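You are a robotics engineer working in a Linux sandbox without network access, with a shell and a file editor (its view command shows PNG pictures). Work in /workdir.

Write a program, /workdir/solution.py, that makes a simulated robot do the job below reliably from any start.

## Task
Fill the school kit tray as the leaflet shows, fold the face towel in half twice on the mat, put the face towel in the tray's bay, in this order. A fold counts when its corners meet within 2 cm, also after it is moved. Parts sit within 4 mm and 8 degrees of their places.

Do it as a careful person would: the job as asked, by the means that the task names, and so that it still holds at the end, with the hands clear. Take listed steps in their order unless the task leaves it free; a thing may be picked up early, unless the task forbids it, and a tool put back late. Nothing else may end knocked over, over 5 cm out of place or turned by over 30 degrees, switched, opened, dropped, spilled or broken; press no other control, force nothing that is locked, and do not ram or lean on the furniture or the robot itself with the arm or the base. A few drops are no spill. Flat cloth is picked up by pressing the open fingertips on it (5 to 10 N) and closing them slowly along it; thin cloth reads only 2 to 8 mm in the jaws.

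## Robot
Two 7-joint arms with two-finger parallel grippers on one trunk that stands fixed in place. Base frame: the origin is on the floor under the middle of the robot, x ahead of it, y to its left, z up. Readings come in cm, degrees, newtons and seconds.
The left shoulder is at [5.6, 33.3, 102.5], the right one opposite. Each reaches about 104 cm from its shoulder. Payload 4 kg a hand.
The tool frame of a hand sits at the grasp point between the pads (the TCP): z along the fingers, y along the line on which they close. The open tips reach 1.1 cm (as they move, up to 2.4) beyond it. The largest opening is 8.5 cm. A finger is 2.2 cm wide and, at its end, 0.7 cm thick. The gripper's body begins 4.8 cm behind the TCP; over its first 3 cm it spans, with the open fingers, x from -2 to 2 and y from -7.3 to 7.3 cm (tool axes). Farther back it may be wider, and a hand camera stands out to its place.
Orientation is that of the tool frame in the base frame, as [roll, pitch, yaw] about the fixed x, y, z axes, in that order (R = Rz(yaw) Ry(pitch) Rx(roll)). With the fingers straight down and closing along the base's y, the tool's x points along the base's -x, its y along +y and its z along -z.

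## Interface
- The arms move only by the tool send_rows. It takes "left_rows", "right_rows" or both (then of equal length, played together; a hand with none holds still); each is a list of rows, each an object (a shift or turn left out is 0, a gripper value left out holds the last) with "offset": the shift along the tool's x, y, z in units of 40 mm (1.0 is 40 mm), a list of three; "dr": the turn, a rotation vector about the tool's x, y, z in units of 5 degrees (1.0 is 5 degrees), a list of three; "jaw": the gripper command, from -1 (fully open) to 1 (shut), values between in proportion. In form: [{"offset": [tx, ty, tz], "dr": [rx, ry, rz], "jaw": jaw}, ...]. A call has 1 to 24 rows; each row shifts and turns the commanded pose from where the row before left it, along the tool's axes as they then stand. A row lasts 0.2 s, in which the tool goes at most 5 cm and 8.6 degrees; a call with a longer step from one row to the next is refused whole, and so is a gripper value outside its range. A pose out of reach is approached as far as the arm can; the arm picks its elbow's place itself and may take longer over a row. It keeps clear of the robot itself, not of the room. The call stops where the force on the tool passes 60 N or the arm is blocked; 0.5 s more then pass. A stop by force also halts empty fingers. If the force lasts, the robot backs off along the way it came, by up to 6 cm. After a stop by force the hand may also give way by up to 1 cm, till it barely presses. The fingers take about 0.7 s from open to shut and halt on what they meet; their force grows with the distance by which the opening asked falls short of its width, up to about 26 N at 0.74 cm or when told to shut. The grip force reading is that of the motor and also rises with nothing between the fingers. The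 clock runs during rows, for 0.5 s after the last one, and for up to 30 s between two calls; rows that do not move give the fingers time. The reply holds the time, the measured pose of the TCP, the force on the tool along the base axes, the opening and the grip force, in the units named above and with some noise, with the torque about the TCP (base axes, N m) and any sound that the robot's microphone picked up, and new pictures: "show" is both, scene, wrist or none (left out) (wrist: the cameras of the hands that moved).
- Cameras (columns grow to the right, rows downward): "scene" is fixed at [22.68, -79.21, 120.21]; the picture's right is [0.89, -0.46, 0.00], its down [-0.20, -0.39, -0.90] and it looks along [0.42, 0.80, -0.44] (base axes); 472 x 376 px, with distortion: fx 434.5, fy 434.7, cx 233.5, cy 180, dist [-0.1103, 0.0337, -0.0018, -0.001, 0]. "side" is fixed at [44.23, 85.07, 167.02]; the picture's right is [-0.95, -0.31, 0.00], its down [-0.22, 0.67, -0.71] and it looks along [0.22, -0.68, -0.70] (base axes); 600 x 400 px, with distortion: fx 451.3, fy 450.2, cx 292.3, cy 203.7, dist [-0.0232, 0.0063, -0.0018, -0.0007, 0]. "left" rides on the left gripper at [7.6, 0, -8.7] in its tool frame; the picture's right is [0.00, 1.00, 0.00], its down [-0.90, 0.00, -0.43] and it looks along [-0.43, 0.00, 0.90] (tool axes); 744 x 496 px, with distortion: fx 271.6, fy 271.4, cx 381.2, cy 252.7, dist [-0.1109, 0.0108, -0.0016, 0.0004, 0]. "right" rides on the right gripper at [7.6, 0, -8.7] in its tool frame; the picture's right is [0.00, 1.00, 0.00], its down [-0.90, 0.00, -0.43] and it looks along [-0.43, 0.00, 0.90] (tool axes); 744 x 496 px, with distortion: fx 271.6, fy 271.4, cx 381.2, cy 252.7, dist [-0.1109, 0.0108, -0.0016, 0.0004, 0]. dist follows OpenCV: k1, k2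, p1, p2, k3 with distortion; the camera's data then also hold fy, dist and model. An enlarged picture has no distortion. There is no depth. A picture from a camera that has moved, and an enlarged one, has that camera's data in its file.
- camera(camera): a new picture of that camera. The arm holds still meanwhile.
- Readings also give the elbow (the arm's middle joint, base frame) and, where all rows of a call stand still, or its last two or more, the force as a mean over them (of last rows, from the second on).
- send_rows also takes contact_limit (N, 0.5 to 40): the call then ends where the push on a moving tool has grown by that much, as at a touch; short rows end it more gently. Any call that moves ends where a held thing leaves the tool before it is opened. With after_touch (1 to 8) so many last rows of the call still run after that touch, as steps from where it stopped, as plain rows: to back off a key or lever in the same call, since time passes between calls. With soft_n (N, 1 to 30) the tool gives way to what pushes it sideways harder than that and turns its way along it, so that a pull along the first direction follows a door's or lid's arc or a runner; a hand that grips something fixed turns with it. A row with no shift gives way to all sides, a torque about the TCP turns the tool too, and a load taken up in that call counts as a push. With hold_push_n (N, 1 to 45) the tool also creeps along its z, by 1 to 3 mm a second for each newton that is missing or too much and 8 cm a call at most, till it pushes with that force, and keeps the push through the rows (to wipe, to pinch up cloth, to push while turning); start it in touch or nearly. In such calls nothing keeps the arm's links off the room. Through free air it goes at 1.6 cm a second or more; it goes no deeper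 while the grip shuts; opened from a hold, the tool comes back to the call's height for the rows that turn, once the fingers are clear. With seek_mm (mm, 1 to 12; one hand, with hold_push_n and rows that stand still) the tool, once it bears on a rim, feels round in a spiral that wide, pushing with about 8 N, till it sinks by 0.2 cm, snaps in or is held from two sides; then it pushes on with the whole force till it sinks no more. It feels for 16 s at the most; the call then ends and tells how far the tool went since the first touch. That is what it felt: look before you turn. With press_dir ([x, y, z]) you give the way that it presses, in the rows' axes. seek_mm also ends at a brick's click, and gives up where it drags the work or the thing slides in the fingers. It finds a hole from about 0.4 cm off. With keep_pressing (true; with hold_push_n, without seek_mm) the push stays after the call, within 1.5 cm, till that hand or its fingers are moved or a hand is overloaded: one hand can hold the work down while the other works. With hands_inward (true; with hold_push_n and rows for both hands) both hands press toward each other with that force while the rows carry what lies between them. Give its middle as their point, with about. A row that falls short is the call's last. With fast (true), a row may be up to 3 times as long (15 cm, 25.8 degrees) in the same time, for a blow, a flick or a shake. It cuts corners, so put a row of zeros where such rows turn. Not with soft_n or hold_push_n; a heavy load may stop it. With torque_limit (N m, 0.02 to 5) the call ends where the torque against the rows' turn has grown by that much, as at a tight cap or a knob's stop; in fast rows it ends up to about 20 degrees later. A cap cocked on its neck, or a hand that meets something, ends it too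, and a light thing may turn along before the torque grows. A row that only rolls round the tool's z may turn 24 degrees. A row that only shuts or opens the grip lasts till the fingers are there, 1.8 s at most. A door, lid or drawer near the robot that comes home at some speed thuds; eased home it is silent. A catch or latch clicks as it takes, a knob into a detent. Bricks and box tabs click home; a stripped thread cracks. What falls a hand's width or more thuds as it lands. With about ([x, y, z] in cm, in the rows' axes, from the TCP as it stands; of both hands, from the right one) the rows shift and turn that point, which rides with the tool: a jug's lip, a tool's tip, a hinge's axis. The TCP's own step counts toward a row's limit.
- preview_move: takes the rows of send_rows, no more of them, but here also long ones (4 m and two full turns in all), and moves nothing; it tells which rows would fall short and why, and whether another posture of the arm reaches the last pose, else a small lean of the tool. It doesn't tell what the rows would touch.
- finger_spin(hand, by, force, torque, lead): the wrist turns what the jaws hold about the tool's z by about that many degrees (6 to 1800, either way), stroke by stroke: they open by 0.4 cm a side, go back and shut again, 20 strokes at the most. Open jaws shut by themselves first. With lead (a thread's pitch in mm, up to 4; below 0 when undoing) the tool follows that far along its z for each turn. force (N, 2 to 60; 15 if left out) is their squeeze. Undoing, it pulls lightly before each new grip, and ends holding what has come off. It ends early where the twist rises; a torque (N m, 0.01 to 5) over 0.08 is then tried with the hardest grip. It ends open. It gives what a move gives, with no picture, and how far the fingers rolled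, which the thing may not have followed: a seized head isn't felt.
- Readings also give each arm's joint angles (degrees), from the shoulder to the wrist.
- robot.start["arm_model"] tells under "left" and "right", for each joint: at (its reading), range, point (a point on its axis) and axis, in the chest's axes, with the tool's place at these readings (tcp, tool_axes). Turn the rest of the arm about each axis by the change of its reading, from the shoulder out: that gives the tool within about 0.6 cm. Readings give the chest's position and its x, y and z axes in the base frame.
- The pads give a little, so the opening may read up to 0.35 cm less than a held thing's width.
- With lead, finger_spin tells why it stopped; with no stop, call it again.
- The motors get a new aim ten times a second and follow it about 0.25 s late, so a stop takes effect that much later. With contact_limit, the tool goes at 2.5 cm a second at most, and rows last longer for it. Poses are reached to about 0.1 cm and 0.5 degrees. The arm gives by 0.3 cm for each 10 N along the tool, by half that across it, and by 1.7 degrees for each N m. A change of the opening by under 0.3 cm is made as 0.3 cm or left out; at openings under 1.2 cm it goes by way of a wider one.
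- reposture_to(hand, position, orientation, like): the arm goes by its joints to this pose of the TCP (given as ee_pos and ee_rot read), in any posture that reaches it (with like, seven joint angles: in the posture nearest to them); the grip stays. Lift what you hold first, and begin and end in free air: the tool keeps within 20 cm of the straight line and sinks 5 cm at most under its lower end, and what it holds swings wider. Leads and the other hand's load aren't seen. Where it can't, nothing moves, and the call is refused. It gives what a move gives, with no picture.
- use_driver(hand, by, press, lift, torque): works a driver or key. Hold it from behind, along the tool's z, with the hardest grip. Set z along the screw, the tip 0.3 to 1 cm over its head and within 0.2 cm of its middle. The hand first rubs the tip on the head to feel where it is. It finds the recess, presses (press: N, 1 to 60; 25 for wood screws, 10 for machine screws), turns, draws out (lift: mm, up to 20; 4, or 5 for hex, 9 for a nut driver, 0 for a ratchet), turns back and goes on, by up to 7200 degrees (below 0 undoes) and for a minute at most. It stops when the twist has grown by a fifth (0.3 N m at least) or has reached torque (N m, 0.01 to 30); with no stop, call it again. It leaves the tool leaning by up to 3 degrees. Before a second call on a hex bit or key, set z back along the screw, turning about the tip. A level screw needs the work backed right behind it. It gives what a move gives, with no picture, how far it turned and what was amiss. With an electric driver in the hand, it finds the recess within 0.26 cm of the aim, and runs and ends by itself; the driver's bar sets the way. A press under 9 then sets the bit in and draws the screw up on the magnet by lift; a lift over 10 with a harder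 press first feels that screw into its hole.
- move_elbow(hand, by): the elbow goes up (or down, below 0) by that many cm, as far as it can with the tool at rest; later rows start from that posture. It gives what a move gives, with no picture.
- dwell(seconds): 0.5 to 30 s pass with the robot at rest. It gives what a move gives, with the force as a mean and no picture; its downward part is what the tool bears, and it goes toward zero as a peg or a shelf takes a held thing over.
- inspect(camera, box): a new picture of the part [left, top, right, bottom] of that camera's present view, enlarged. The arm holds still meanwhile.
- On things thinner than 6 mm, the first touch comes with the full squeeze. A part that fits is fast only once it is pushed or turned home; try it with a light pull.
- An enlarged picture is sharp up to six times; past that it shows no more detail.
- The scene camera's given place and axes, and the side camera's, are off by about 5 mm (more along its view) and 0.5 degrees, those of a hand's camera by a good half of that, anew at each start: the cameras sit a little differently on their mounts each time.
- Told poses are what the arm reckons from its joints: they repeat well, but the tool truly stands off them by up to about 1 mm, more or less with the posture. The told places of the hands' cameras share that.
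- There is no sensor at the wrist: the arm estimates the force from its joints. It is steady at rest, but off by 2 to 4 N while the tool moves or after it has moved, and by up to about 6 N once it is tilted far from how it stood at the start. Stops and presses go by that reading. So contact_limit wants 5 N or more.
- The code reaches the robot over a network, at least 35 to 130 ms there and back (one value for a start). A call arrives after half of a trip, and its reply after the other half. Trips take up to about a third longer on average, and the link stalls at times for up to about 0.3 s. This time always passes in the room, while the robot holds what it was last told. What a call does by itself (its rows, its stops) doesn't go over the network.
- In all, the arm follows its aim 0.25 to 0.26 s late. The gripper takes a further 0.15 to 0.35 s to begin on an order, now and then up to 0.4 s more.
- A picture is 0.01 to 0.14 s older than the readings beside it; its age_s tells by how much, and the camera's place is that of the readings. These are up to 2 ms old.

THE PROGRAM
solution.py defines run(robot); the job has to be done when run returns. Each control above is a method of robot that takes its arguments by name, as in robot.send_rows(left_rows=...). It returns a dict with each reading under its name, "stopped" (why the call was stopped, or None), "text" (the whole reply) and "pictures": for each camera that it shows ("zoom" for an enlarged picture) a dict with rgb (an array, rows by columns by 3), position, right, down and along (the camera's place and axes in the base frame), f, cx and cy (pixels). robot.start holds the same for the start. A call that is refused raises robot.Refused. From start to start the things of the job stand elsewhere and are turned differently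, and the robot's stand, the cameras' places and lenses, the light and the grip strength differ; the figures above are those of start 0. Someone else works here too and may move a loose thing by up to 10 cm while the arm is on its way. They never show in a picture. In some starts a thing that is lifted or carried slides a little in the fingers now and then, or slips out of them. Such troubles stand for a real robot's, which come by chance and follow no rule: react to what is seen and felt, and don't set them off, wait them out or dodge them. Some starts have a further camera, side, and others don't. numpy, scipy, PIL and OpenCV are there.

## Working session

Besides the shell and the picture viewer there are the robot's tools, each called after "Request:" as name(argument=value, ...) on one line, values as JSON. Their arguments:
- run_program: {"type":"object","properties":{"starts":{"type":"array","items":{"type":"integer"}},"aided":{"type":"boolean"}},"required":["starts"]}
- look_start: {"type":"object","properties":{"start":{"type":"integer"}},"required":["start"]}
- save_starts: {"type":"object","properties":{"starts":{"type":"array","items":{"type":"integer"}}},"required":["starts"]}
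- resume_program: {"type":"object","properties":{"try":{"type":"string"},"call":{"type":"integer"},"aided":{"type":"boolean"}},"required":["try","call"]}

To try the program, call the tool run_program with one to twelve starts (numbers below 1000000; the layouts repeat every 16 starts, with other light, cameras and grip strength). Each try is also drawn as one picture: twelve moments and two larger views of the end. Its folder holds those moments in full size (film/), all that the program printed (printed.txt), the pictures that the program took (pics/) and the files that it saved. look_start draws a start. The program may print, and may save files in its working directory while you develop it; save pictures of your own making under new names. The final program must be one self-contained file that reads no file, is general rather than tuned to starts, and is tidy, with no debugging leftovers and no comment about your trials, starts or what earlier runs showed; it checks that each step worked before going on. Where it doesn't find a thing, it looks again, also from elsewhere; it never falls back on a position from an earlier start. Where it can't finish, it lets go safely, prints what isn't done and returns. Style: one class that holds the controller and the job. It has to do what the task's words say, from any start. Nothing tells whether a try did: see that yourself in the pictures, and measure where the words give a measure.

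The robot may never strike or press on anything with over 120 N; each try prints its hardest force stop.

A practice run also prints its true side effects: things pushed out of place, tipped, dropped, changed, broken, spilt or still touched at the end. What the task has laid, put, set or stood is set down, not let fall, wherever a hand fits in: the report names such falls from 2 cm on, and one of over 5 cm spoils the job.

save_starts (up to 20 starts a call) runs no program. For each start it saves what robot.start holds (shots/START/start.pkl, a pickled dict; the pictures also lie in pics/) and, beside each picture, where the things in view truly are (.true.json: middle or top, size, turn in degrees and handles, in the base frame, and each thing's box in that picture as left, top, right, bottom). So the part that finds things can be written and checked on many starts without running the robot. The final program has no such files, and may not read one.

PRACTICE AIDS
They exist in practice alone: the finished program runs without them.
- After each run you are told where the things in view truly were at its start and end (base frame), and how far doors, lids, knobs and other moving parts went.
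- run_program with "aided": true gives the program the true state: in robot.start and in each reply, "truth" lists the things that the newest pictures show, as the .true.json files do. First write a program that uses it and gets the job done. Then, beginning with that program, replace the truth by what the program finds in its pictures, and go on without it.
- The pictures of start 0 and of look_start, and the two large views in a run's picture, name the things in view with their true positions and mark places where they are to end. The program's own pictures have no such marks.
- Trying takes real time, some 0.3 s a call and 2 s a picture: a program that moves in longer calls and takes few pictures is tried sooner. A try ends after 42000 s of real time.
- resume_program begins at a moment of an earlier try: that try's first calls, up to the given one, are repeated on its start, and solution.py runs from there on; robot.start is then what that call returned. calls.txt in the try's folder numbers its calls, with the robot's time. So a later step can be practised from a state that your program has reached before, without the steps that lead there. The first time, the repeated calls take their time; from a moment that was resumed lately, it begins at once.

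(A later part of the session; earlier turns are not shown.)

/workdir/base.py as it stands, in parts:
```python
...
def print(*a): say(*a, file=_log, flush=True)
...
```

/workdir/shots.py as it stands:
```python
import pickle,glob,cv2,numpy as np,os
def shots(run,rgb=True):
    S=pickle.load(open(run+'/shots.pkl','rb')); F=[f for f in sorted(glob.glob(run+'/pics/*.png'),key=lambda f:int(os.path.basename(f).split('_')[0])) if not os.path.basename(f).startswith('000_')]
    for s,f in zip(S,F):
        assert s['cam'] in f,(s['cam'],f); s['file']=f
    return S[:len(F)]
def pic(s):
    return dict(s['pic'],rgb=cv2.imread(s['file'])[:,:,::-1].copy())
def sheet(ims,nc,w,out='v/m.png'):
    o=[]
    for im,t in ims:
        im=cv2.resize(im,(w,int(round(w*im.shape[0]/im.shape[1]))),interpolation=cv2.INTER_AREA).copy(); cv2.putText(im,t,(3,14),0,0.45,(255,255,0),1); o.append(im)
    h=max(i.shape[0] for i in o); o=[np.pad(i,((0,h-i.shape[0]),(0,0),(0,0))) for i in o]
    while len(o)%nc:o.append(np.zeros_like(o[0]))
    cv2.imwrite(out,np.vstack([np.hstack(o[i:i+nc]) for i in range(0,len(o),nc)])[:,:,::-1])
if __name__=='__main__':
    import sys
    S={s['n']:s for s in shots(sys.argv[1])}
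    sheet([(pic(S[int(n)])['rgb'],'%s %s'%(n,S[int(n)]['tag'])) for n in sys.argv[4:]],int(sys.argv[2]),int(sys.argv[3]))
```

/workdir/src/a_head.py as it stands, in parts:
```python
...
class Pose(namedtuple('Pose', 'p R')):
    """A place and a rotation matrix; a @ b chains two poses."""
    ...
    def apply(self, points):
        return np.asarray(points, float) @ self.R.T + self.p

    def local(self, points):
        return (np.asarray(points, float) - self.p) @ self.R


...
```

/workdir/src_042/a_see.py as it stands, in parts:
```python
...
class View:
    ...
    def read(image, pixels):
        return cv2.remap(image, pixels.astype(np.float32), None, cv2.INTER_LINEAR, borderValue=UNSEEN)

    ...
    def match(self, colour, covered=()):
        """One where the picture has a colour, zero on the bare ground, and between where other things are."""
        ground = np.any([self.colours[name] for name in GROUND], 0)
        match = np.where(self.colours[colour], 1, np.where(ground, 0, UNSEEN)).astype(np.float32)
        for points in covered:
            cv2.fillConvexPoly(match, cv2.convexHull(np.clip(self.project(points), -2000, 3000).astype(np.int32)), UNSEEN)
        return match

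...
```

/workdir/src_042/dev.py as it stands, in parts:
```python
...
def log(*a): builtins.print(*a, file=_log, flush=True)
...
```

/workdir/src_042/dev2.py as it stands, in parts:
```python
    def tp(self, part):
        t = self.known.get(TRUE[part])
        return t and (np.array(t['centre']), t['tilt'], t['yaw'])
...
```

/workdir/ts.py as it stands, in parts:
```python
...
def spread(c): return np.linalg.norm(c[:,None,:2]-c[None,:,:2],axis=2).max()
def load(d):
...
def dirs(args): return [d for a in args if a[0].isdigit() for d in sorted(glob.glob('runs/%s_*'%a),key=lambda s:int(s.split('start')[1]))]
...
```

Request:
run_program(starts=[242,258,247,263,249,265,243,228,229,218,205,222], aided=true)

```text
start 242: the program ran to its end; ended at 185 s after 102 calls; force stops 0; side effects: none; picture: runs/043_start242/film.png
truly, at the start (base frame, cm): crayon box middle [32.7, 72.0, 77.7], turned 179.0 degrees; yellow squared notebook middle [51.5, 68.9, 80.6], turned -42.0 degrees; eraser middle [28.1, 68.3, 75.8], turned -66.0 degrees; pencil tube middle [36.0, 51.7, 78.0], turned -53.0 degrees; glue stick middle [25.9, 58.4, 77.2], turned -82.0 degrees; highlighter middle [30.2, 62.4, 77.5], turned -19.0 degrees; face towel middle [55.1, 44.1, 73.3], its own corners [[32.9, 43.3, 73.3], [55.1, 22.8, 73.4], [76.1, 44.7, 73.3], [53.8, 64.8, 74.0]], 100% lying open; mat top [57.4, 43.9, 73.0], turned -45.0 degrees; tray's bay top [75.4, 17.4, 73.4], turned -45.0 degrees; notebook stand middle [51.5, 68.9, 74.6], turned -42.0 degrees; leaflet middle [81.2, 61.7, 86.3], turned -39.0 degrees
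truly, at the end (base frame, cm): crayon box middle [32.7, 72.0, 77.7], turned 179.0 degrees; yellow squared notebook middle [51.5, 68.9, 80.6], turned -42.0 degrees; eraser middle [28.1, 68.3, 75.8], turned -66.0 degrees; pencil tube middle [36.0, 51.7, 78.0], turned -53.0 degrees; glue stick middle [25.9, 58.4, 77.2], turned -82.0 degrees; highlighter middle [30.2, 62.4, 77.5], turned -19.0 degrees; face towel middle [76.1, 16.2, 74.6], its own corners [[65.9, 16.2, 75.5], [65.5, 17.0, 74.9], [65.9, 17.0, 74.3], [66.4, 17.1, 73.7]], 26% lying open; mat top [57.4, 43.9, 73.0], turned -45.0 degrees; tray's bay top [75.4, 17.4, 73.4], turned -45.0 degrees; notebook stand middle [51.5, 68.9, 74.6], turned -42.0 degrees; kit tray middle [78.9, 20.9, 74.7], turned -45.0 degrees; leaflet middle [81.2, 61.7, 86.3], turned -39.0 degrees
truly, parts that move: left steel cupboard door turns from 0 (shut) to 105 (open) degrees: 0 at the start, 0 to 0 on the way, 0 at the end

start 258: the program ran to its end; ended at 190 s after 102 calls; force stops 0; side effects: none; picture: runs/043_start258/film.png
truly, at the start (base frame, cm): crayon box middle [32.7, 72.0, 77.7], turned 179.0 degrees; yellow squared notebook middle [51.5, 68.9, 80.6], turned -42.0 degrees; eraser middle [28.1, 68.3, 75.8], turned -66.0 degrees; pencil tube middle [36.0, 51.7, 78.0], turned -53.0 degrees; glue stick middle [25.9, 58.4, 77.2], turned -82.0 degrees; highlighter middle [30.2, 62.4, 77.5], turned -19.0 degrees; face towel middle [55.1, 44.1, 73.3], its own corners [[32.9, 43.3, 73.3], [55.1, 22.8, 73.4], [76.1, 44.7, 73.3], [53.8, 64.8, 74.0]], 100% lying open; mat top [57.4, 43.9, 73.0], turned -45.0 degrees; tray's bay top [75.4, 17.4, 73.4], turned -45.0 degrees; notebook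 stand middle [51.5, 68.9, 74.6], turned -42.0 degrees
truly, at the end (base frame, cm): crayon box middle [32.7, 72.0, 77.7], turned 179.0 degrees; yellow squared notebook middle [51.5, 68.9, 80.6], turned -42.0 degrees; eraser middle [28.1, 68.3, 75.8], turned -66.0 degrees; pencil tube middle [36.0, 51.7, 78.0], turned -53.0 degrees; glue stick middle [25.9, 58.4, 77.2], turned -82.0 degrees; highlighter middle [30.2, 62.4, 77.5], turned -19.0 degrees; face towel middle [76.3, 16.6, 74.6], its own corners [[65.9, 16.6, 75.5], [66.0, 17.7, 75.0], [66.2, 17.3, 74.3], [66.5, 17.2, 73.7]], 27% lying open; mat top [57.4, 43.9, 73.0], turned -45.0 degrees; tray's bay top [75.4, 17.4, 73.4], turned -45.0 degrees; notebook stand middle [51.5, 68.9, 74.6], turned -42.0 degrees; kit tray middle [78.9, 20.9, 74.7], turned -45.0 degrees; leaflet middle [81.2, 61.7, 86.3], turned -39.0 degrees
truly, parts that move: left steel cupboard door turns from 0 (shut) to 105 (open) degrees: 0 at the start, 0 to 0 on the way, 0 at the end

start 247: the program ran to its end; ended at 187 s after 103 calls; force stops 0; side effects: none; picture: runs/043_start247/film.png
truly, at the start (base frame, cm): crayon box middle [37.3, 51.1, 77.7], turned 96.0 degrees; yellow squared notebook middle [45.6, 67.7, 80.6], turned -8.0 degrees; eraser middle [30.1, 75.1, 75.8], turned -47.0 degrees; pencil tube middle [32.7, 61.6, 78.0], turned -121.0 degrees; glue stick middle [24.0, 54.2, 77.2], turned -35.0 degrees; highlighter middle [25.8, 71.3, 77.5], turned -47.0 degrees; face towel middle [58.3, 41.8, 73.3], its own corners [[36.3, 39.0, 73.3], [60.3, 20.6, 73.4], [79.2, 44.4, 73.3], [55.2, 62.7, 73.6]], 100% lying open; mat top [57.4, 43.9, 73.0], turned -45.0 degrees; tray's bay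 top [75.4, 17.4, 73.4], turned -45.0 degrees; notebook stand middle [45.6, 67.7, 74.6], turned -8.0 degrees
truly, at the end (base frame, cm): crayon box middle [37.3, 51.1, 77.7], turned 96.0 degrees; yellow squared notebook middle [45.6, 67.7, 80.6], turned -8.0 degrees; eraser middle [30.1, 75.1, 75.8], turned -47.0 degrees; pencil tube middle [32.7, 61.6, 78.0], turned -121.0 degrees; glue stick middle [24.0, 54.2, 77.2], turned -35.0 degrees; highlighter middle [25.8, 71.3, 77.5], turned -47.0 degrees; face towel middle [76.8, 16.4, 74.6], its own corners [[66.0, 16.7, 75.2], [66.1, 17.4, 74.4], [66.3, 17.6, 73.8], [68.3, 17.3, 73.7]], 27% lying open; mat top [57.4, 43.9, 73.0], turned -45.0 degrees; tray's bay top [75.4, 17.4, 73.4], turned -45.0 degrees; notebook stand middle [45.6, 67.7, 74.6], turned -8.0 degrees; kit tray middle [78.9, 20.9, 74.7], turned -45.0 degrees; leaflet middle [78.9, 60.8, 86.3], turned -46.0 degrees
truly, parts that move: left steel cupboard door turns from 0 (shut) to 105 (open) degrees: 0 at the start, 0 to 0 on the way, 0 at the end

start 263: the program ran to its end; ended at 183 s after 103 calls; force stops 0; side effects: none; picture: runs/043_start263/film.png
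truly, at the start (base frame, cm): crayon box middle [37.3, 51.1, 77.7], turned 96.0 degrees; yellow squared notebook middle [45.6, 67.7, 80.6], turned -8.0 degrees; eraser middle [30.1, 75.1, 75.8], turned -47.0 degrees; pencil tube middle [32.7, 61.6, 78.0], turned -121.0 degrees; glue stick middle [24.0, 54.2, 77.2], turned -35.0 degrees; highlighter middle [25.8, 71.3, 77.5], turned -47.0 degrees; face towel middle [58.3, 41.8, 73.3], its own corners [[36.3, 39.0, 73.3], [60.3, 20.6, 73.4], [79.2, 44.4, 73.3], [55.2, 62.7, 73.6]], 100% lying open; mat top [57.4, 43.9, 73.0], turned -45.0 degrees; tray's bay top [75.4, 17.4, 73.4], turned -45.0 degrees; notebook stand middle [45.6, 67.7, 74.6], turned -8.0 degrees
truly, at the end (base frame, cm): crayon box middle [37.3, 51.1, 77.7], turned 96.0 degrees; yellow squared notebook middle [45.6, 67.7, 80.6], turned -8.0 degrees; eraser middle [30.1, 75.1, 75.8], turned -47.0 degrees; pencil tube middle [32.7, 61.6, 78.0], turned -121.0 degrees; glue stick middle [24.0, 54.2, 77.2], turned -35.0 degrees; highlighter middle [25.8, 71.3, 77.5], turned -47.0 degrees; face towel middle [75.7, 17.2, 74.7], its own corners [[65.8, 16.9, 75.7], [65.9, 17.6, 75.0], [65.4, 17.6, 74.3], [65.3, 17.6, 73.8]], 26% lying open; mat top [57.4, 43.9, 73.0], turned -45.0 degrees; tray's bay top [75.4, 17.4, 73.4], turned -45.0 degrees; notebook stand middle [45.6, 67.7, 74.6], turned -8.0 degrees; kit tray middle [78.9, 20.9, 74.7], turned -45.0 degrees; leaflet middle [78.9, 60.8, 86.3], turned -46.0 degrees
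truly, parts that move: left steel cupboard door turns from 0 (shut) to 105 (open) degrees: 0 at the start, 0 to 0 on the way, 0 at the end

start 249: the program ran to its end; ended at 184 s after 103 calls; force stops 0; side effects: none; picture: runs/043_start249/film.png
truly, at the start (base frame, cm): crayon box middle [29.1, 71.6, 77.7], turned -64.0 degrees; yellow squared notebook middle [47.2, 74.9, 80.6], turned -84.0 degrees; eraser middle [25.5, 65.9, 75.8], turned -77.0 degrees; pencil tube middle [42.6, 63.5, 78.0], turned 87.0 degrees; glue stick middle [34.9, 58.6, 77.2], turned -74.0 degrees; highlighter middle [22.2, 62.5, 77.5], turned -50.0 degrees; face towel middle [60.6, 45.9, 73.3], its own corners [[38.5, 44.1, 73.3], [61.5, 24.6, 73.4], [81.6, 47.3, 73.3], [58.6, 66.9, 73.6]], 100% lying open; mat top [57.4, 43.9, 73.0], turned -45.0 degrees; tray's bay top [75.4, 17.4, 73.4], turned -45.0 degrees
truly, at the end (base frame, cm): crayon box middle [29.1, 71.6, 77.7], turned -64.0 degrees; yellow squared notebook middle [47.2, 74.9, 80.6], turned -84.0 degrees; eraser middle [25.5, 65.9, 75.8], turned -77.0 degrees; pencil tube middle [42.6, 63.5, 78.0], turned 87.0 degrees; glue stick middle [34.9, 58.6, 77.2], turned -74.0 degrees; highlighter middle [22.2, 62.5, 77.5], turned -50.0 degrees; face towel middle [76.1, 16.7, 74.7], its own corners [[66.0, 16.3, 75.6], [65.9, 17.3, 74.9], [65.5, 17.6, 74.3], [66.4, 18.1, 73.7]], 26% lying open; mat top [57.4, 43.9, 73.0], turned -45.0 degrees; tray's bay top [75.4, 17.4, 73.4], turned -45.0 degrees; notebook stand middle [47.2, 74.9, 74.6], turned -84.0 degrees; kit tray middle [78.9, 20.9, 74.7], turned -45.0 degrees
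truly, parts that move: left steel cupboard door turns from 0 (shut) to 105 (open) degrees: 0 at the start, 0 to 0 on the way, 0 at the end

start 265: the program ran to its end; ended at 190 s after 103 calls; force stops 0; side effects: none; picture: runs/043_start265/film.png
truly, at the start (base frame, cm): crayon box middle [29.1, 71.6, 77.7], turned -64.0 degrees; yellow squared notebook middle [47.2, 74.9, 80.6], turned -84.0 degrees; eraser middle [25.5, 65.9, 75.8], turned -77.0 degrees; pencil tube middle [42.6, 63.5, 78.0], turned 87.0 degrees; glue stick middle [34.9, 58.6, 77.2], turned -74.0 degrees; highlighter middle [22.2, 62.5, 77.5], turned -50.0 degrees; face towel middle [60.6, 45.9, 73.3], its own corners [[38.5, 44.1, 73.3], [61.5, 24.6, 73.4], [81.6, 47.3, 73.3], [58.6, 66.9, 73.6]], 100% lying open; mat top [57.4, 43.9, 73.0], turned -45.0 degrees; tray's bay top [75.4, 17.4, 73.4], turned -45.0 degrees; notebook stand middle [47.2, 74.9, 74.6], turned -84.0 degrees
truly, at the end (base frame, cm): crayon box middle [29.1, 71.6, 77.7], turned -64.0 degrees; yellow squared notebook middle [47.2, 74.9, 80.6], turned -84.0 degrees; eraser middle [25.5, 65.9, 75.8], turned -77.0 degrees; pencil tube middle [42.6, 63.5, 78.0], turned 87.0 degrees; glue stick middle [34.9, 58.6, 77.2], turned -74.0 degrees; highlighter middle [22.2, 62.5, 77.5], turned -50.0 degrees; face towel middle [76.0, 16.7, 74.7], its own corners [[66.1, 16.4, 75.6], [65.8, 17.2, 75.0], [65.9, 17.1, 74.4], [65.8, 17.3, 73.8]], 26% lying open; mat top [57.4, 43.9, 73.0], turned -45.0 degrees; tray's bay top [75.4, 17.4, 73.4], turned -45.0 degrees; notebook stand middle [47.2, 74.9, 74.6], turned -84.0 degrees; kit tray middle [78.9, 20.9, 74.7], turned -45.0 degrees
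truly, parts that move: left steel cupboard door turns from 0 (shut) to 105 (open) degrees: 0 at the start, 0 to 0 on the way, 0 at the end

start 243: the program ran to its end; ended at 190 s after 102 calls; force stops 0; side effects: none; picture: runs/043_start243/film.png
truly, at the start (base frame, cm): crayon box middle [65.9, 22.9, 77.7], turned -142.0 degrees; yellow squared notebook middle [84.7, 19.8, 80.6], turned -121.0 degrees; eraser middle [76.1, 23.3, 75.8], turned -97.0 degrees; pencil tube middle [64.7, 15.3, 78.0], turned -20.0 degrees; glue stick middle [67.1, 31.4, 77.2], turned -101.0 degrees; highlighter middle [55.4, 26.0, 77.5], turned -110.0 degrees; face towel middle [72.0, -6.9, 73.3], its own corners [[58.3, 10.6, 73.3], [54.7, -19.4, 73.4], [84.8, -23.7, 73.3], [88.4, 6.3, 73.6]], 100% lying open; mat top [71.6, -4.5, 73.0], turned -90.0 degrees; tray's bay top [65.6, -36.0, 73.4], turned -90.0 degrees; kit tray middle [70.6, -36.0, 74.7], turned -90.0 degrees; tall riser middle [18.0, 80.5, 79.0], turned 0.0 degrees; purple notebook pack middle [17.5, 88.5, 83.9], turned 0.0 degrees
truly, at the end (base frame, cm): crayon box middle [65.9, 22.9, 77.7], turned -142.0 degrees; yellow squared notebook middle [84.7, 19.8, 80.6], turned -121.0 degrees; eraser middle [76.1, 23.3, 75.8], turned -97.0 degrees; pencil tube middle [64.7, 15.3, 78.0], turned -20.0 degrees; glue stick middle [67.1, 31.4, 77.2], turned -101.0 degrees; highlighter middle [55.4, 26.0, 77.5], turned -110.0 degrees; face towel middle [66.7, -36.6, 74.6], its own corners [[58.8, -29.3, 74.3], [58.8, -29.9, 74.9], [59.8, -29.6, 75.9], [59.4, -29.6, 73.7]], 27% lying open; mat top [71.6, -4.5, 73.0], turned -90.0 degrees; tray's bay top [65.6, -36.0, 73.4], turned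 -90.0 degrees; kit tray middle [70.6, -36.0, 74.7], turned -90.0 degrees; tall riser middle [18.0, 80.5, 79.0], turned 0.0 degrees
truly, parts that move: left steel cupboard door turns from 0 (shut) to 105 (open) degrees: 0 at the start, 0 to 0 on the way, 0 at the end

start 228: the program ran to its end; ended at 181 s after 104 calls; force stops 0; side effects: none; picture: runs/043_start228/film.png
truly, at the start (base frame, cm): crayon box middle [75.8, 25.6, 77.7], turned 145.0 degrees; yellow squared notebook middle [73.8, 36.3, 80.6], turned -117.0 degrees; eraser middle [61.7, 43.8, 75.8], turned -84.0 degrees; pencil tube middle [64.0, 33.7, 78.0], turned -138.0 degrees; glue stick middle [65.6, 40.4, 77.2], turned -79.0 degrees; highlighter middle [67.6, 47.4, 77.5], turned -79.0 degrees; face towel middle [70.9, 3.6, 73.3], its own corners [[53.2, 17.0, 73.3], [57.5, -13.0, 73.4], [87.6, -9.2, 73.3], [83.3, 20.6, 73.6]], 100% lying open; mat top [71.6, 5.5, 73.0], turned -90.0 degrees; tray's bay top [65.6, -26.0, 73.4], turned -90.0 degrees; kit tray middle [70.6, -26.0, 74.7], turned -90.0 degrees; notebook stand middle [73.8, 36.3, 74.6], turned -117.0 degrees
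truly, at the end (base frame, cm): crayon box middle [75.8, 25.6, 77.7], turned 145.0 degrees; yellow squared notebook middle [73.8, 36.3, 80.6], turned -117.0 degrees; eraser middle [61.7, 43.8, 75.8], turned -84.0 degrees; pencil tube middle [64.0, 33.7, 78.0], turned -138.0 degrees; glue stick middle [65.6, 40.4, 77.2], turned -79.0 degrees; highlighter middle [67.6, 47.4, 77.5], turned -79.0 degrees; face towel middle [66.4, -26.6, 74.7], its own corners [[58.5, -19.5, 74.3], [58.5, -20.3, 74.9], [59.4, -19.8, 75.7], [59.1, -19.5, 73.8]], 27% lying open; mat top [71.6, 5.5, 73.0], turned -90.0 degrees; tray's bay top [65.6, -26.0, 73.4], turned -90.0 degrees; kit tray middle [70.6, -26.0, 74.7], turned -90.0 degrees; notebook stand middle [73.8, 36.3, 74.6], turned -117.0 degrees
truly, parts that move: left steel cupboard door turns from 0 (shut) to 105 (open) degrees: 0 at the start, 0 to 0 on the way, 0 at the end

start 229: the program ran to its end; ended at 188 s after 104 calls; force stops 0; side effects: none; picture: runs/043_start229/film.png
truly, at the start (base frame, cm): crayon box middle [75.2, 49.1, 77.7], turned -162.0 degrees; yellow squared notebook middle [70.4, 36.2, 80.6], turned -109.0 degrees; eraser middle [61.9, 45.5, 75.8], turned -98.0 degrees; pencil tube middle [59.9, 54.2, 78.0], turned 66.0 degrees; glue stick middle [66.1, 44.6, 77.2], turned -92.0 degrees; highlighter middle [69.6, 49.3, 77.5], turned -86.0 degrees; face towel middle [71.3, 8.2, 73.3], its own corners [[55.7, 24.0, 73.3], [55.6, -6.3, 73.4], [86.0, -6.9, 73.3], [86.0, 23.3, 73.6]], 100% lying open; mat top [71.6, 10.5, 73.0], turned -90.0 degrees; tray's bay top [65.6, -21.0, 73.4], turned -90.0 degrees; notebook stand middle [70.4, 36.2, 74.6], turned -109.0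 degrees; kit tray middle [70.6, -21.0, 74.7], turned -90.0 degrees
truly, at the end (base frame, cm): crayon box middle [75.2, 49.1, 77.7], turned -162.0 degrees; yellow squared notebook middle [70.4, 36.2, 80.6], turned -109.0 degrees; eraser middle [61.9, 45.5, 75.8], turned -98.0 degrees; pencil tube middle [59.9, 54.2, 78.0], turned 66.0 degrees; glue stick middle [66.1, 44.6, 77.2], turned -92.0 degrees; highlighter middle [69.6, 49.3, 77.5], turned -86.0 degrees; face towel middle [66.3, -21.6, 74.7], its own corners [[58.6, -14.6, 74.2], [58.7, -14.3, 74.9], [59.6, -14.3, 75.9], [59.7, -14.2, 73.8]], 27% lying open; mat top [71.6, 10.5, 73.0], turned -90.0 degrees; tray's bay top [65.6, -21.0, 73.4], turned -90.0 degrees; kit tray middle [70.6, -21.0, 74.7], turned -90.0 degrees; notebook stand middle [70.4, 36.2, 74.6], turned -109.0 degrees
truly, parts that move: left steel cupboard door turns from 0 (shut) to 105 (open) degrees: 0 at the start, 0 to 0 on the way, 0 at the end

start 218: the program ran to its end; ended at 185 s after 103 calls; force stops 0; side effects: none; picture: runs/043_start218/film.png
truly, at the start (base frame, cm): crayon box middle [61.7, 32.2, 77.7], turned -85.0 degrees; yellow squared notebook middle [77.4, 20.4, 80.6], turned -113.0 degrees; eraser middle [71.9, 36.0, 75.8], turned -119.0 degrees; pencil tube middle [66.2, 23.7, 78.0], turned -22.0 degrees; glue stick middle [55.7, 17.4, 77.2], turned -90.0 degrees; highlighter middle [67.0, 36.2, 77.5], turned -79.0 degrees; face towel middle [70.7, -7.5, 73.3], its own corners [[56.2, 9.3, 73.3], [54.0, -20.9, 73.4], [84.3, -23.6, 73.3], [86.4, 6.5, 73.6]], 100% lying open; mat top [71.6, -4.5, 73.0], turned -90.0 degrees; tray's bay top [65.6, -36.0, 73.4], turned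 -90.0 degrees; tall riser middle [18.0, 80.5, 79.0], turned 0.0 degrees; purple notebook pack middle [17.5, 88.5, 83.9], turned 0.0 degrees; kit tray middle [70.6, -36.0, 74.7], turned -90.0 degrees; blue notebook pack middle [17.5, 94.5, 83.9], turned 0.0 degrees
truly, at the end (base frame, cm): crayon box middle [61.7, 32.2, 77.7], turned -85.0 degrees; yellow squared notebook middle [77.4, 20.4, 80.6], turned -113.0 degrees; eraser middle [71.9, 36.0, 75.8], turned -119.0 degrees; pencil tube middle [66.2, 23.7, 78.0], turned -22.0 degrees; glue stick middle [55.7, 17.4, 77.2], turned -90.0 degrees; highlighter middle [67.0, 36.2, 77.5], turned -79.0 degrees; face towel middle [66.2, -37.2, 74.6], its own corners [[59.0, -29.5, 74.3], [59.1, -29.9, 74.9], [60.0, -29.7, 75.9], [59.3, -29.5, 73.8]], 27% lying open; mat top [71.6, -4.5, 73.0], turned -90.0 degrees; tray's bay top [65.6, -36.0, 73.4], turned -90.0 degrees; kit tray middle [70.6, -36.0, 74.7], turned -90.0 degrees; tall riser middle [18.0, 80.5, 79.0], turned 0.0 degrees
truly, parts that move: left steel cupboard door turns from 0 (shut) to 105 (open) degrees: 0 at the start, 0 to 0 on the way, 0 at the end

start 205: the program ran to its end; ended at 184 s after 104 calls; force stops 0; side effects: none; picture: runs/043_start205/film.png
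truly, at the start (base frame, cm): crayon box middle [59.8, 51.5, 77.7], turned 126.0 degrees; yellow squared notebook middle [75.4, 35.7, 80.6], turned -59.0 degrees; eraser middle [64.2, 35.3, 75.8], turned -108.0 degrees; pencil tube middle [76.8, 47.1, 78.0], turned -54.0 degrees; glue stick middle [61.4, 27.9, 77.2], turned -107.0 degrees; highlighter middle [70.8, 48.4, 77.5], turned -125.0 degrees; face towel middle [69.4, 4.6, 73.3], its own corners [[53.5, 20.1, 73.3], [54.0, -10.1, 73.4], [84.3, -10.3, 73.3], [83.9, 19.9, 73.6]], 100% lying open; mat top [71.6, 5.5, 73.0], turned -90.0 degrees; tray's bay top [65.6, -26.0, 73.4], turned -90.0 degrees; notebook stand middle [75.4, 35.7, 74.6], turned -59.0 degrees; kit tray middle [70.6, -26.0, 74.7], turned -90.0 degrees
truly, at the end (base frame, cm): crayon box middle [59.8, 51.5, 77.7], turned 126.0 degrees; yellow squared notebook middle [75.4, 35.7, 80.6], turned -59.0 degrees; eraser middle [64.2, 35.3, 75.8], turned -108.0 degrees; pencil tube middle [76.8, 47.1, 78.0], turned -54.0 degrees; glue stick middle [61.4, 27.9, 77.2], turned -107.0 degrees; highlighter middle [70.8, 48.4, 77.5], turned -125.0 degrees; face towel middle [65.7, -26.7, 74.6], its own corners [[58.3, -19.2, 74.2], [58.2, -19.4, 74.7], [58.9, -19.4, 75.8], [59.3, -18.9, 73.8]], 27% lying open; mat top [71.6, 5.5, 73.0], turned -90.0 degrees; tray's bay top [65.6, -26.0, 73.4], turned -90.0 degrees; kit tray middle [70.6, -26.0, 74.7], turned -90.0 degrees; notebook stand middle [75.4, 35.7, 74.6], turned -59.0 degrees
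truly, parts that move: left steel cupboard door turns from 0 (shut) to 105 (open) degrees: 0 at the start, 0 to 0 on the way, 0 at the end

start 222: the program ran to its end; ended at 182 s after 105 calls; force stops 0; side effects: none; picture: runs/043_start222/film.png
truly, at the start (base frame, cm): crayon box middle [57.0, 25.9, 77.7], turned -162.0 degrees; yellow squared notebook middle [79.3, 32.8, 80.6], turned -64.0 degrees; eraser middle [73.0, 45.2, 75.8], turned -72.0 degrees; pencil tube middle [63.9, 51.0, 78.0], turned -29.0 degrees; glue stick middle [66.5, 29.3, 77.2], turned -67.0 degrees; highlighter middle [66.7, 40.0, 77.5], turned -84.0 degrees; face towel middle [74.3, 2.7, 73.3], its own corners [[58.0, 17.8, 73.3], [59.2, -12.4, 73.4], [89.6, -11.8, 73.3], [88.4, 18.4, 73.6]], 100% lying open; mat top [71.6, 5.5, 73.0], turned -90.0 degrees; tray's bay top [65.6, -26.0, 73.4], turned -90.0 degrees; tall riser middle [18.0, 90.5, 79.0], turned 0.0 degrees
truly, at the end (base frame, cm): crayon box middle [57.0, 25.9, 77.7], turned -162.0 degrees; yellow squared notebook middle [79.3, 32.8, 80.6], turned -64.0 degrees; eraser middle [73.0, 45.2, 75.8], turned -72.0 degrees; pencil tube middle [63.9, 51.0, 78.0], turned -29.0 degrees; glue stick middle [66.5, 29.3, 77.2], turned -67.0 degrees; highlighter middle [66.7, 40.0, 77.5], turned -84.0 degrees; face towel middle [65.4, -26.8, 74.6], its own corners [[58.7, -18.5, 74.4], [58.5, -19.0, 75.2], [59.5, -19.5, 75.9], [58.9, -18.7, 73.8]], 27% lying open; mat top [71.6, 5.5, 73.0], turned -90.0 degrees; tray's bay top [65.6, -26.0, 73.4], turned -90.0 degrees; kit tray middle [70.6, -26.0, 74.7], turned -90.0 degrees
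truly, parts that move: left steel cupboard door turns from 0 (shut) to 105 (open) degrees: 0 at the start, 0 to 0 on the way, 0 at the end
```

```bash
cd /workdir; python ts4.py 043; python ts5.py 043; python ts7.py 043 | grep -v "^043"; cat runs/043*/printed.txt; python ts6.py 043 >/dev/null; python - <<'EOF'
import numpy as np
np.set_printoptions(linewidth=200,formatter={'float':lambda x:'%6.2f'%x})
A=np.load('/tmp/f1.npy')
print('start left flap bot far farO w farmove inset botmove | lean')
for r in sorted(A.tolist(),key=lambda r:(r[15],r[2],round(r[17]),r[1]%16)): print('%3d L%-2d %s'%(r[1],r[1]%16,'RL'[int(r[2])]),np.array(r)[[3,4,5,6,7,9,10,14,17]],'%.2f'%(r[3]-r[4]))
EOF
```

```text
043 205 L13 f1 [ 0.9 -0.3][ 1.7  0.3] n1 | f2 [ 0.9 -0.2][ 1.0  0.2][ 0.6 -0.0] 1.0 | 1.3 | [ 1.0 -0.3][ 1.1 -0.5][ 0.4 -0.5] 1.2 w 0.84 0.77 0.77 1.08
043 218 L10 f1 [ 0.2 -0.0][ 1.6 -0.1] n1 | f2 [ 0.2  0.1][ 0.1  0.3][-0.6  0.6] 1.0 | 0.8 | [ 0.3 -0.0][ 0.2 -0.4][-0.7 -0.2] 1.0 w 0.8 0.73 0.73 0.94
043 222 L14 f1 [ 0.0  0.1][ 1.2  0.7] n1 | f2 [-0.0  0.2][ 0.2  0.3][-0.8 -0.0] 1.0 | 0.7 | [ 0.2  0.2][ 0.4 -0.3][-0.7 -0.8] 1.3 w 1.16 1.11 1.11 1.05
043 228 L4  f1 [ 0.6 -0.0][ 1.7 -0.0] n1 | f2 [ 0.4  0.1][ 0.5 -0.1][-0.2  0.2] 0.8 | 0.8 | [ 0.6  0.1][ 0.7 -0.7][-0.3 -0.3] 1.0 w 0.8 0.72 0.72 1.0
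043 229 L5  f1 [ 1.1 -0.3][ 1.6  0.3] n1 | f2 [ 1.0 -0.3][ 0.9  0.5][ 0.1  0.3] 1.1 | 1.2 | [ 1.1 -0.4][ 1.0 -0.1][ 0.1 -0.1] 1.2 w 0.68 0.64 0.64 0.92
043 242 L2  f1 [ 0.1 -0.1][ 1.6 -0.1] n1 | f2 [ 0.1 -0.0][ 0.6  0.1][ 0.2  0.1] 0.6 | 1.0 | [ 0.3  0.4][ 0.5  0.7][-0.3  1.0] 1.0 w 0.61 0.49 0.49 0.91
043 243 L3  f1 [ 0.5  0.4][ 1.7  0.0] n1 | f2 [ 0.4  0.5][ 0.4  0.4][-0.3  0.6] 0.7 | 0.8 | [ 0.6  0.3][ 0.6 -0.3][-0.4 -0.0] 1.0 w 0.78 0.68 0.68 0.96
043 247 L7  f1 [ 0.1 -0.4][ 2.0 -0.3] n1 | f2 [ 0.1 -0.3][ 0.3 -0.4][ 0.3 -0.3] 0.5 | 0.8 | [ 1.6  1.2][ 1.6  1.5][ 1.2  2.1] 2.4 w 0.68 0.65 0.65 0.83
043 249 L9  f1 [ 0.0  0.4][ 1.6 -0.2] n1 | f2 [ 0.2  0.6][-0.1  0.7][-0.2  0.9] 0.9 | 1.4 | [ 0.3  1.0][-0.2  0.9][-1.0  1.5] 1.8 w 0.87 0.84 0.84 1.07
043 258 L2  f1 [ 0.1 -0.4][ 1.7 -0.5] n1 | f2 [ 0.1 -0.2][ 0.7 -0.5][ 0.5  0.1] 0.8 | 0.8 | [ 0.3  0.1][ 0.7  0.0][-0.0  0.8] 1.1 w 0.65 0.65 0.65 0.95
043 263 L7  f1 [-0.1 -0.4][ 1.8 -0.4] n1 | f2 [ 0.0 -0.4][-0.2 -0.4][-0.0 -0.3] 0.4 | 0.8 | [-0.1 -0.1][-0.4 -0.4][-0.8  0.1] 0.9 w 0.61 0.51 0.51 0.99
043 265 L9  f1 [ 0.1 -0.3][ 1.9 -0.1] n1 | f2 [ 0.1 -0.0][ 0.3 -0.0][ 0.2 -0.1] 0.3 | 0.7 | [-0.2  0.1][-0.1  0.1][-0.9  0.4] 0.9 w 0.65 0.61 0.61 1.01
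hand -1 6 median [ 0.4  0.1  0.5  0.3 -0.3  0.2  0.6  0.0  0.6 -0.4 -0.3 -0.3] sd [ 0.4  0.3  0.3  0.2  0.5  0.3  0.3  0.3  0.3  0.2  0.4  0.2]
hand 1 6 median [ 0.1 -0.1  0.3 -0.2  0.2 -0.0  0.3  0.3  0.2  0.4 -0.6  0.9] sd [ 0.1  0.3  0.3  0.4  0.2  0.4  0.6  0.5  0.7  0.6  0.8  0.6]
043 205 h-1 L from c1 [ 0.0 -7.0] c2 [ 1.7 -6.7] z2.9 w 0.84 0.77 
043 218 h-1 R from c1 [ 0.4 -6.8] c2 [ 2.0 -6.9] z2.9 w 0.8 0.73 
043 222 h-1 L from c1 [ 0.6 -7.1] c2 [ 1.8 -6.4] z2.9 w 1.16 1.11 
043 228 h-1 R from c1 [ 0.4 -7.0] c2 [ 2.1 -7.1] z3.0 w 0.8 0.72 
043 229 h-1 L from c1 [ 0.1 -6.8] c2 [ 1.7 -6.5] z3.0 w 0.68 0.64 
043 242 h+1 L from c1 [ 0.5 -7.1] c2 [ 2.1 -7.2] z2.9 w 0.61 0.49 LOST
043 243 h-1 R from c1 [ 0.4 -6.8] c2 [ 2.1 -6.8] z3.0 w 0.78 0.68 
043 247 h+1 L from c1 [ 0.1 -7.1] c2 [ 2.2 -7.4] z3.0 w 0.68 0.65 
043 249 h+1 L from c1 [ 0.7 -6.9] c2 [ 2.3 -7.1] z2.9 w 0.87 0.84 
043 258 h+1 L from c1 [ 0.3 -7.0] c2 [ 2.1 -7.5] z2.9 w 0.65 0.65 
043 263 h+1 L from c1 [ 0.2 -7.1] c2 [ 2.0 -7.5] z3.0 w 0.61 0.51 
043 265 h+1 L from c1 [ 0.4 -7.0] c2 [ 2.3 -7.1] z3.0 w 0.65 0.61 
    first [ 0.9 -0.2][ 1.0  0.2][ 0.6 -0.0] slid [ 1.0 -0.2][ 1.3  0.0][ 1.1  0.3] clamp [ 1.5  0.1][ 2.1  0.9][ 1.6  0.8] laid [ 1.2 -0.3][ 1.4  0.2][ 0.8 -0.2] end [ 1.0 -0.3][ 1.1 -0.5][ 0.4 -0.5] [-0.    0.93  0.  ]
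    first [ 0.2  0.1][ 0.1  0.3][-0.6  0.6] slid [ 0.4 -0.0][ 0.4  0.1][-0.3  0.4] clamp [ 0.6  0.1][ 0.7  0.3][ 0.1  0.6] laid [ 0.5 -0.3][ 0.5 -0.4][-0.3  0.0] end [ 0.3 -0.0][ 0.2 -0.4][-0.7 -0.2] [0.   0.09 0.  ]
    first [-0.0  0.2][ 0.2  0.3][-0.8 -0.0] slid [ 0.3  0.3][ 0.6  0.4][ 0.0  0.3] clamp [ 0.4  0.3][ 0.7  0.4][-0.1  0.2] laid [ 0.3 -0.0][ 0.3 -0.1][-0.3 -0.3] end [ 0.2  0.2][ 0.4 -0.3][-0.7 -0.8] [-0.   0.7  0. ]
    first [ 0.4  0.1][ 0.5 -0.1][-0.2  0.2] slid [ 0.5  0.2][ 0.7 -0.1][-0.0  0.3] clamp [ 0.7  0.4][ 0.9  0.1][ 0.3  0.4] laid [ 0.4  0.1][ 0.8 -0.5][ 0.0 -0.2] end [ 0.6  0.1][ 0.7 -0.7][-0.3 -0.3] [-0.    0.13  0.  ]
    first [ 1.0 -0.3][ 0.9  0.5][ 0.1  0.3] slid [ 1.1 -0.4][ 1.2  0.4][ 0.5  0.5] clamp [ 1.1 -0.4][ 1.4  0.7][ 0.7  0.6] laid [ 0.8 -0.5][ 0.8  0.3][ 0.2 -0.1] end [ 1.1 -0.4][ 1.0 -0.1][ 0.1 -0.1] [0.   0.21 0.  ]
    first [ 0.1 -0.0][ 0.6  0.1][ 0.2  0.1] slid [ 0.3  0.2][ 0.8  0.4][ 0.4  0.9] clamp [ 0.5  0.5][ 1.1  1.3][ 0.7  1.3] laid [ 0.3  0.3][ 0.5  0.7][-0.2  0.7] end [ 0.3  0.4][ 0.5  0.7][-0.3  1.0] [-0.    1.91  0.  ]
    first [ 0.4  0.5][ 0.4  0.4][-0.3  0.6] slid [ 0.6  0.4][ 0.8  0.2][ 0.1  0.6] clamp [ 1.0  0.7][ 1.1  0.6][ 0.4  0.7] laid [ 0.5  0.5][ 0.8 -0.1][-0.0  0.1] end [ 0.6  0.3][ 0.6 -0.3][-0.4 -0.0] [0.   0.08 0.  ]
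    first [ 0.1 -0.3][ 0.3 -0.4][ 0.3 -0.3] slid [ 0.4  0.0][ 0.6  0.0][ 0.6  0.5] clamp [ 1.0  0.8][ 1.4  1.4][ 1.9  2.2] laid [ 0.7  0.4][ 0.8  0.9][ 0.8  1.2] end [ 1.6  1.2][ 1.6  1.5][ 1.2  2.1] [-0.   1.3  0. ]
    first [ 0.2  0.6][-0.1  0.7][-0.2  0.9] slid [ 0.2  0.7][ 0.1  0.7][-0.0  1.4] clamp [ 0.5  1.2][ 0.4  1.2][ 0.0  1.7] laid [ 0.2  0.6][-0.4  0.8][-0.8  1.0] end [ 0.3  1.0][-0.2  0.9][-1.0  1.5] [-0.    1.57  0.  ]
    first [ 0.1 -0.2][ 0.7 -0.5][ 0.5  0.1] slid [ 0.2  0.0][ 0.8 -0.2][ 0.6  0.6] clamp [ 0.4  0.4][ 1.2  0.6][ 0.8  1.1] laid [ 0.1  0.1][ 0.4  0.0][-0.1  0.5] end [ 0.3  0.1][ 0.7  0.0][-0.0  0.8] [0.   1.29 0.  ]
    first [ 0.0 -0.4][-0.2 -0.4][-0.0 -0.3] slid [ 0.4  0.1][ 0.2  0.2][ 0.3  0.7] clamp [ 0.4  0.2][ 0.2  0.4][ 0.2  0.8] laid [ 0.1 -0.0][-0.3  0.1][-0.6  0.5] end [-0.1 -0.1][-0.4 -0.4][-0.8  0.1] [0.   0.66 0.  ]
    first [ 0.1 -0.0][ 0.3 -0.0][ 0.2 -0.1] slid [ 0.3  0.2][ 0.5  0.3][ 0.3  0.6] clamp [ 0.2  0.2][ 0.4  0.5][ 0.1  0.7] laid [-0.0  0.1][ 0.0  0.0][-0.6  0.4] end [-0.2  0.1][-0.1  0.1][-0.9  0.4] [-0.    1.24  0.  ]
start left flap bot far farO w farmove inset botmove | lean
243 L3  R [  3.87   3.85  -1.21  -0.12   0.43  -2.70   1.68   0.00 -20.01] 0.01
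228 L4  R [  3.90   3.93  -1.24  -0.20   0.60  -1.95   1.72   0.00 -19.72] -0.03
229 L5  R [  4.01   3.68  -1.33  -0.48   0.48  -3.36   1.72   0.10 -20.32] 0.33
218 L10 R [  3.78   3.89  -1.43   0.01   0.45  -3.01   1.70   0.00 -19.79] -0.11
205 L13 R [  4.04   3.78  -1.32  -0.53   0.66  -1.89   1.60   0.10 -20.20] 0.26
222 L14 R [  4.27   3.57  -1.19  -0.16   0.49  -2.90   1.80   0.20 -20.31] 0.70
243 L3  L [  3.97   3.54  -0.12  -1.21   0.47  -1.91   2.10  -0.31 -19.95] 0.43
228 L4  L [  3.66   3.70  -0.20  -1.24   0.64  -1.63   2.02   0.10 -19.77] -0.04
229 L5  L [  3.39   3.73  -0.48  -1.33   0.44  -1.56   1.96   0.00 -20.18] -0.35
218 L10 L [  3.57   3.60   0.01  -1.43   0.59  -1.72   2.07   0.00 -20.05] -0.03
205 L13 L [  3.56   3.88  -0.53  -1.32   0.49  -1.50   2.00   0.00 -20.08] -0.32
222 L14 L [  3.80   3.70  -0.16  -1.19   0.65  -1.90   2.04   0.10 -20.27] 0.10
249 L9  R [  2.66   2.86  -0.27  -0.34   0.49  -1.86   1.78  -1.32 -35.20] -0.21
247 L7  R [  3.68   4.05  -0.36  -0.06   0.40  -2.00   1.73  -0.06 -28.59] -0.37
265 L9  R [  3.63   3.74  -0.29  -0.04   0.40  -2.60   1.69  -0.19 -28.79] -0.11
263 L7  R [  3.46   3.88  -0.51  -0.00   0.48  -1.82   1.74  -0.40 -28.37] -0.43
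242 L2  R [  3.65   3.75  -0.62   0.12   0.42  -2.05   1.72  -0.27 -20.58] -0.11
258 L2  R [  3.34   3.81  -0.42   0.26   0.41  -2.52   1.64  -0.14 -20.08] -0.47
242 L2  L [  3.32   3.39   0.12  -0.62   0.34  -1.58   1.78  -0.07  20.08] -0.08
258 L2  L [  3.06   3.49   0.26  -0.42   0.41  -1.55   1.70   0.00  20.17] -0.43
263 L7  L [  2.98   3.40  -0.00  -0.51   0.38  -1.76   1.60   0.00  28.27] -0.42
265 L9  L [  2.99   3.29  -0.04  -0.29   0.40  -1.68   1.78   0.00  28.08] -0.30
247 L7  L [  3.04   3.48  -0.06  -0.36   0.36  -1.72   1.71   0.00  28.68] -0.44
249 L9  L [  3.38   2.95  -0.34  -0.27   0.43  -1.71   1.60   0.02  35.39] 0.42
```

```bash
cd /workdir; cat > ts8.py <<'EOF'
from ts import *
import pickle
exec(open("src/a_head.py").read())
np.set_printoptions(suppress=True,precision=1,formatter={'float':lambda x:'%4.1f'%x},linewidth=220)
# clamp: bottom corner relative to the edge and to the tool
for d in dirs(sys.argv[1:]):
    try: L=open(d+'/log.txt').read().split('\n')
    except FileNotFoundError: continue
    T=[(m[1],np.array(ast.literal_eval(m[2])),i) for i,l in enumerate(L) for m in [re.match(r'TOWEL (\S+) (\[\[.*\]\])',l)] if m]
    last=lambda tag:[t for t in T if t[0]==tag]
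    if not last('laid'): continue
    S=pickle.load(open(d+'/shots.pkl','rb')); s=[x for x in S if x['tag']=='clamped'][-1]; tray=Pose(*s['tray'])
    st=[l for l in L if l.startswith('STOW')][-1].split(); hand=st[1]; tp=Pose(*s['poses'][hand]); e=float(re.search(r'\[\s*(\S+)',' '.join(st))[1])
    F=Pose(tray.apply([e,tray.local(tp.p)[1],0]),tray.R)
    A=last('seen1.8')[-2][1]; o=np.argsort(last('seen1.8')[-1][1][:,2]); B=last('clamped')[-1][1]; E=last('seen1.8')[-1][1]
    print(d[5:8],'%3s'%d.split('start')[1],hand[0],'slid b',F.local(A[o[0]]),'t',F.local(A[o[1:]].mean(0)),'| clamp b',F.local(B[o[0]]),'t',F.local(B[o[1:]].mean(0)),'tool b',tp.local(B[o[0]]),'t',tp.local(B[o[1:]].mean(0)),'w %.2f'%s['widths'][hand],'end %.1f'%spread(E))
EOF
python ts8.py 040 042 043
```

```text
040 216 r slid b [-2.9 -0.6 -0.2] t [-3.9 -0.9  0.9] | clamp b [-2.6 -0.5  1.2] t [-3.9 -0.9  2.2] tool b [-0.3 -0.4  0.7] t [-1.1  0.0 -0.6] w 0.92 end 1.2
040 218 r slid b [-3.4 -0.6 -0.3] t [-3.9 -0.7  1.0] | clamp b [-3.0 -0.4  1.4] t [-3.7 -0.6  2.1] tool b [-0.4 -0.3  0.1] t [-0.8  0.0 -0.6] w 0.94 end 1.8
040 220 r slid b [-3.9 -0.7 -1.2] t [-4.7 -0.6  0.6] | clamp b [-2.4 -0.9  1.0] t [-4.3 -0.7  2.1] tool b [-0.6 -0.4  1.2] t [-1.1 -0.1 -0.9] w 0.88 end 1.4
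040 222 r slid b [-3.8 -0.8 -1.5] t [-4.4 -0.8  0.8] | clamp b [-3.0 -0.8  1.3] t [-4.3 -0.7  2.2] tool b [-0.6 -0.3  0.5] t [-1.1  0.0 -1.0] w 0.97 end 1.4
040 224 r slid b [-3.7 -1.1 -0.7] t [-4.5 -1.1  0.4] | clamp b [-3.2 -1.1  1.4] t [-4.4 -1.0  2.2] tool b [-1.1 -0.3  0.3] t [-1.4 -0.0 -1.1] w 1.01 end 0.7
040 225 r slid b [-4.0 -1.5 -0.6] t [-4.5 -0.9  1.2] | clamp b [-3.7 -1.4  1.5] t [-4.3 -0.9  2.2] tool b [-1.4 -0.4  0.2] t [-1.2  0.1 -0.8] w 0.97 end 1.8
040 227 r slid b [-3.7 -0.8 -1.8] t [-4.5 -0.8 -0.1] | clamp b [-2.9 -0.8  1.4] t [-4.5 -0.7  2.3] tool b [-0.8 -0.4  0.3] t [-1.3 -0.1 -1.4] w 1.00 end 1.7
040 228 r slid b [-3.5 -1.1 -1.0] t [-4.2 -0.8  0.7] | clamp b [-3.5 -0.9  1.7] t [-4.3 -0.6  2.5] tool b [-1.2 -0.4 -0.5] t [-1.2  0.0 -1.5] w 1.04 end 1.5
040 229 r slid b [-3.3 -0.8 -0.7] t [-4.7 -0.6  0.4] | clamp b [-2.6 -0.7  1.2] t [-4.4 -0.5  2.2] tool b [-0.6 -0.4  0.8] t [-0.7 -0.1 -1.3] w 0.92 end 1.3
042 242 l slid b [-3.3  1.2 -1.5] t [-4.5  0.0 -0.7] | clamp b [-2.0  1.4  0.9] t [-4.4  0.1  2.1] tool b [-1.1  0.4  1.5] t [-0.3  0.1 -1.3] w 0.87 end 2.6
042 243 r slid b [-3.8 -1.0 -0.9] t [-4.7 -1.1  0.3] | clamp b [-2.9 -1.1  1.2] t [-4.6 -1.1  2.2] tool b [-0.8 -0.4  0.9] t [-1.5 -0.0 -0.9] w 0.93 end 1.1
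042 246 l slid b [-3.7  0.3 -2.1] t [-4.4 -0.1 -0.7] | clamp b [-2.8  0.5  1.2] t [-4.5  0.0  2.3] tool b [-0.5  0.4  0.5] t [-0.3  0.0 -1.6] w 0.93 end 1.9
042 248 r slid b [-4.1 -1.1 -1.2] t [-4.6 -1.0  0.1] | clamp b [-3.1 -1.2  1.1] t [-4.7 -0.9  2.1] tool b [-1.0 -0.4  0.7] t [-1.4 -0.1 -1.2] w 1.06 end 1.2
042 249 l slid b [-3.7 -0.0 -1.8] t [-4.3 -0.2 -0.5] | clamp b [-3.3  0.1  1.3] t [-4.6 -0.1  2.3] tool b [-0.1  0.4  0.1] t [-0.1  0.0 -1.6] w 1.07 end 1.3
042 255 r slid b [-3.6 -0.6 -0.3] t [-4.1 -1.0  1.2] | clamp b [-3.0 -0.6  1.3] t [-3.9 -1.0  2.1] tool b [-0.5 -0.3  0.6] t [-1.2  0.1 -0.4] w 0.92 end 1.3
042 258 l slid b [-3.9 -0.4 -1.5] t [-4.2 -0.1 -0.1] | clamp b [-3.1 -0.2  1.2] t [-4.3 -0.2  2.2] tool b [ 0.3  0.4  0.3] t [-0.0 -0.0 -1.1] w 0.95 end 1.3
042 265 l slid b [-4.5 -0.3 -1.0] t [-4.7  0.0  0.3] | clamp b [-3.9 -0.3  1.4] t [-4.6  0.1  2.1] tool b [ 0.3  0.5 -0.2] t [-0.2  0.0 -1.0] w 0.97 end 1.6
043 205 r slid b [-3.7 -0.4 -1.0] t [-4.6 -1.1  0.1] | clamp b [-2.7 -0.4  1.2] t [-4.4 -1.1  2.2] tool b [-0.3 -0.4  0.5] t [-1.6 -0.1 -1.1] w 1.08 end 1.2
043 218 r slid b [-3.8 -0.7 -0.4] t [-4.1 -0.7  1.0] | clamp b [-3.3 -0.7  1.4] t [-3.9 -0.8  2.1] tool b [-0.7 -0.4  0.1] t [-1.1  0.1 -0.6] w 0.94 end 1.0
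043 222 r slid b [-4.0 -0.7 -1.7] t [-4.5 -0.6  0.3] | clamp b [-4.0 -0.5  1.7] t [-4.5 -0.4  2.4] tool b [-0.7 -0.4 -0.7] t [-1.0  0.1 -1.3] w 1.05 end 1.3
043 228 r slid b [-3.5 -0.7 -0.6] t [-3.8 -0.9  0.8] | clamp b [-3.0 -0.7  1.4] t [-3.6 -0.9  2.2] tool b [-0.6 -0.3  0.2] t [-1.2  0.1 -0.6] w 1.00 end 1.0
043 229 r slid b [-3.5  0.0 -0.5] t [-4.3 -0.5  0.8] | clamp b [-2.9 -0.1  1.3] t [-3.9 -0.5  2.1] tool b [-0.0 -0.4  0.2] t [-0.7 -0.1 -0.9] w 0.92 end 1.2
043 242 l slid b [-3.5 -0.0 -2.3] t [-4.3  0.0 -1.0] | clamp b [-3.2  0.2  1.3] t [-4.5  0.1  2.1] tool b [-0.2  0.4  0.2] t [-0.3  0.1 -1.4] w 0.91 end 1.0
043 243 r slid b [-4.0 -0.8 -0.8] t [-4.6 -0.9  0.7] | clamp b [-3.3 -0.8  1.3] t [-4.4 -1.0  2.2] tool b [-0.8 -0.4  0.4] t [-1.4  0.1 -0.9] w 0.96 end 1.0
043 247 l slid b [-4.0  0.1 -2.2] t [-4.5  0.4 -0.3] | clamp b [-1.7  0.4  0.7] t [-3.8  0.5  1.8] tool b [-0.1  0.3  1.8] t [-0.5  0.1 -0.5] w 0.83 end 2.4
043 249 l slid b [-3.7  0.9 -2.1] t [-4.5  0.3 -0.7] | clamp b [-3.3  0.9  1.3] t [-4.6  0.3  2.3] tool b [-0.9  0.3  0.2] t [-0.5 -0.1 -1.4] w 1.07 end 1.8
043 258 l slid b [-4.0 -0.1 -1.4] t [-4.4  0.2  0.0] | clamp b [-3.1  0.1  1.2] t [-4.2  0.2  2.1] tool b [-0.0  0.4  0.3] t [-0.4 -0.0 -0.9] w 0.95 end 1.1
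043 263 l slid b [-4.3  0.5 -2.4] t [-4.8  0.5 -0.4] | clamp b [-4.4  0.6  1.7] t [-4.9  0.4  2.4] tool b [-0.7  0.4 -0.8] t [-0.7 -0.0 -1.6] w 0.99 end 0.9
043 265 l slid b [-3.9  0.2 -2.0] t [-4.4  0.2 -0.5] | clamp b [-4.1  0.3  1.6] t [-4.6  0.1  2.3] tool b [-0.4  0.5 -0.6] t [-0.3  0.0 -1.4] w 1.01 end 0.9
```

```bash
cd /workdir; cat tg.py; python tg.py 4 400 043 247,263,249 clamped hanging laid final
```

```text
import sys,glob
from shots import *
# tg.py ncols width run starts(comma) tags...
nc,w,run,starts=sys.argv[1:5]; ims=[]
for st in starts.split(','):
    S=shots('runs/%s_start%s'%(run,st))
    for tag in sys.argv[5:]:
        tag,_,k=tag.partition(':')
        m=[s for s in S if s['tag'].replace(' ','_')==tag]
        if m: ims.append((pic(m[int(k or 0)])['rgb'],'%s %s'%(st,tag)))
sheet(ims,int(nc),int(w))
```

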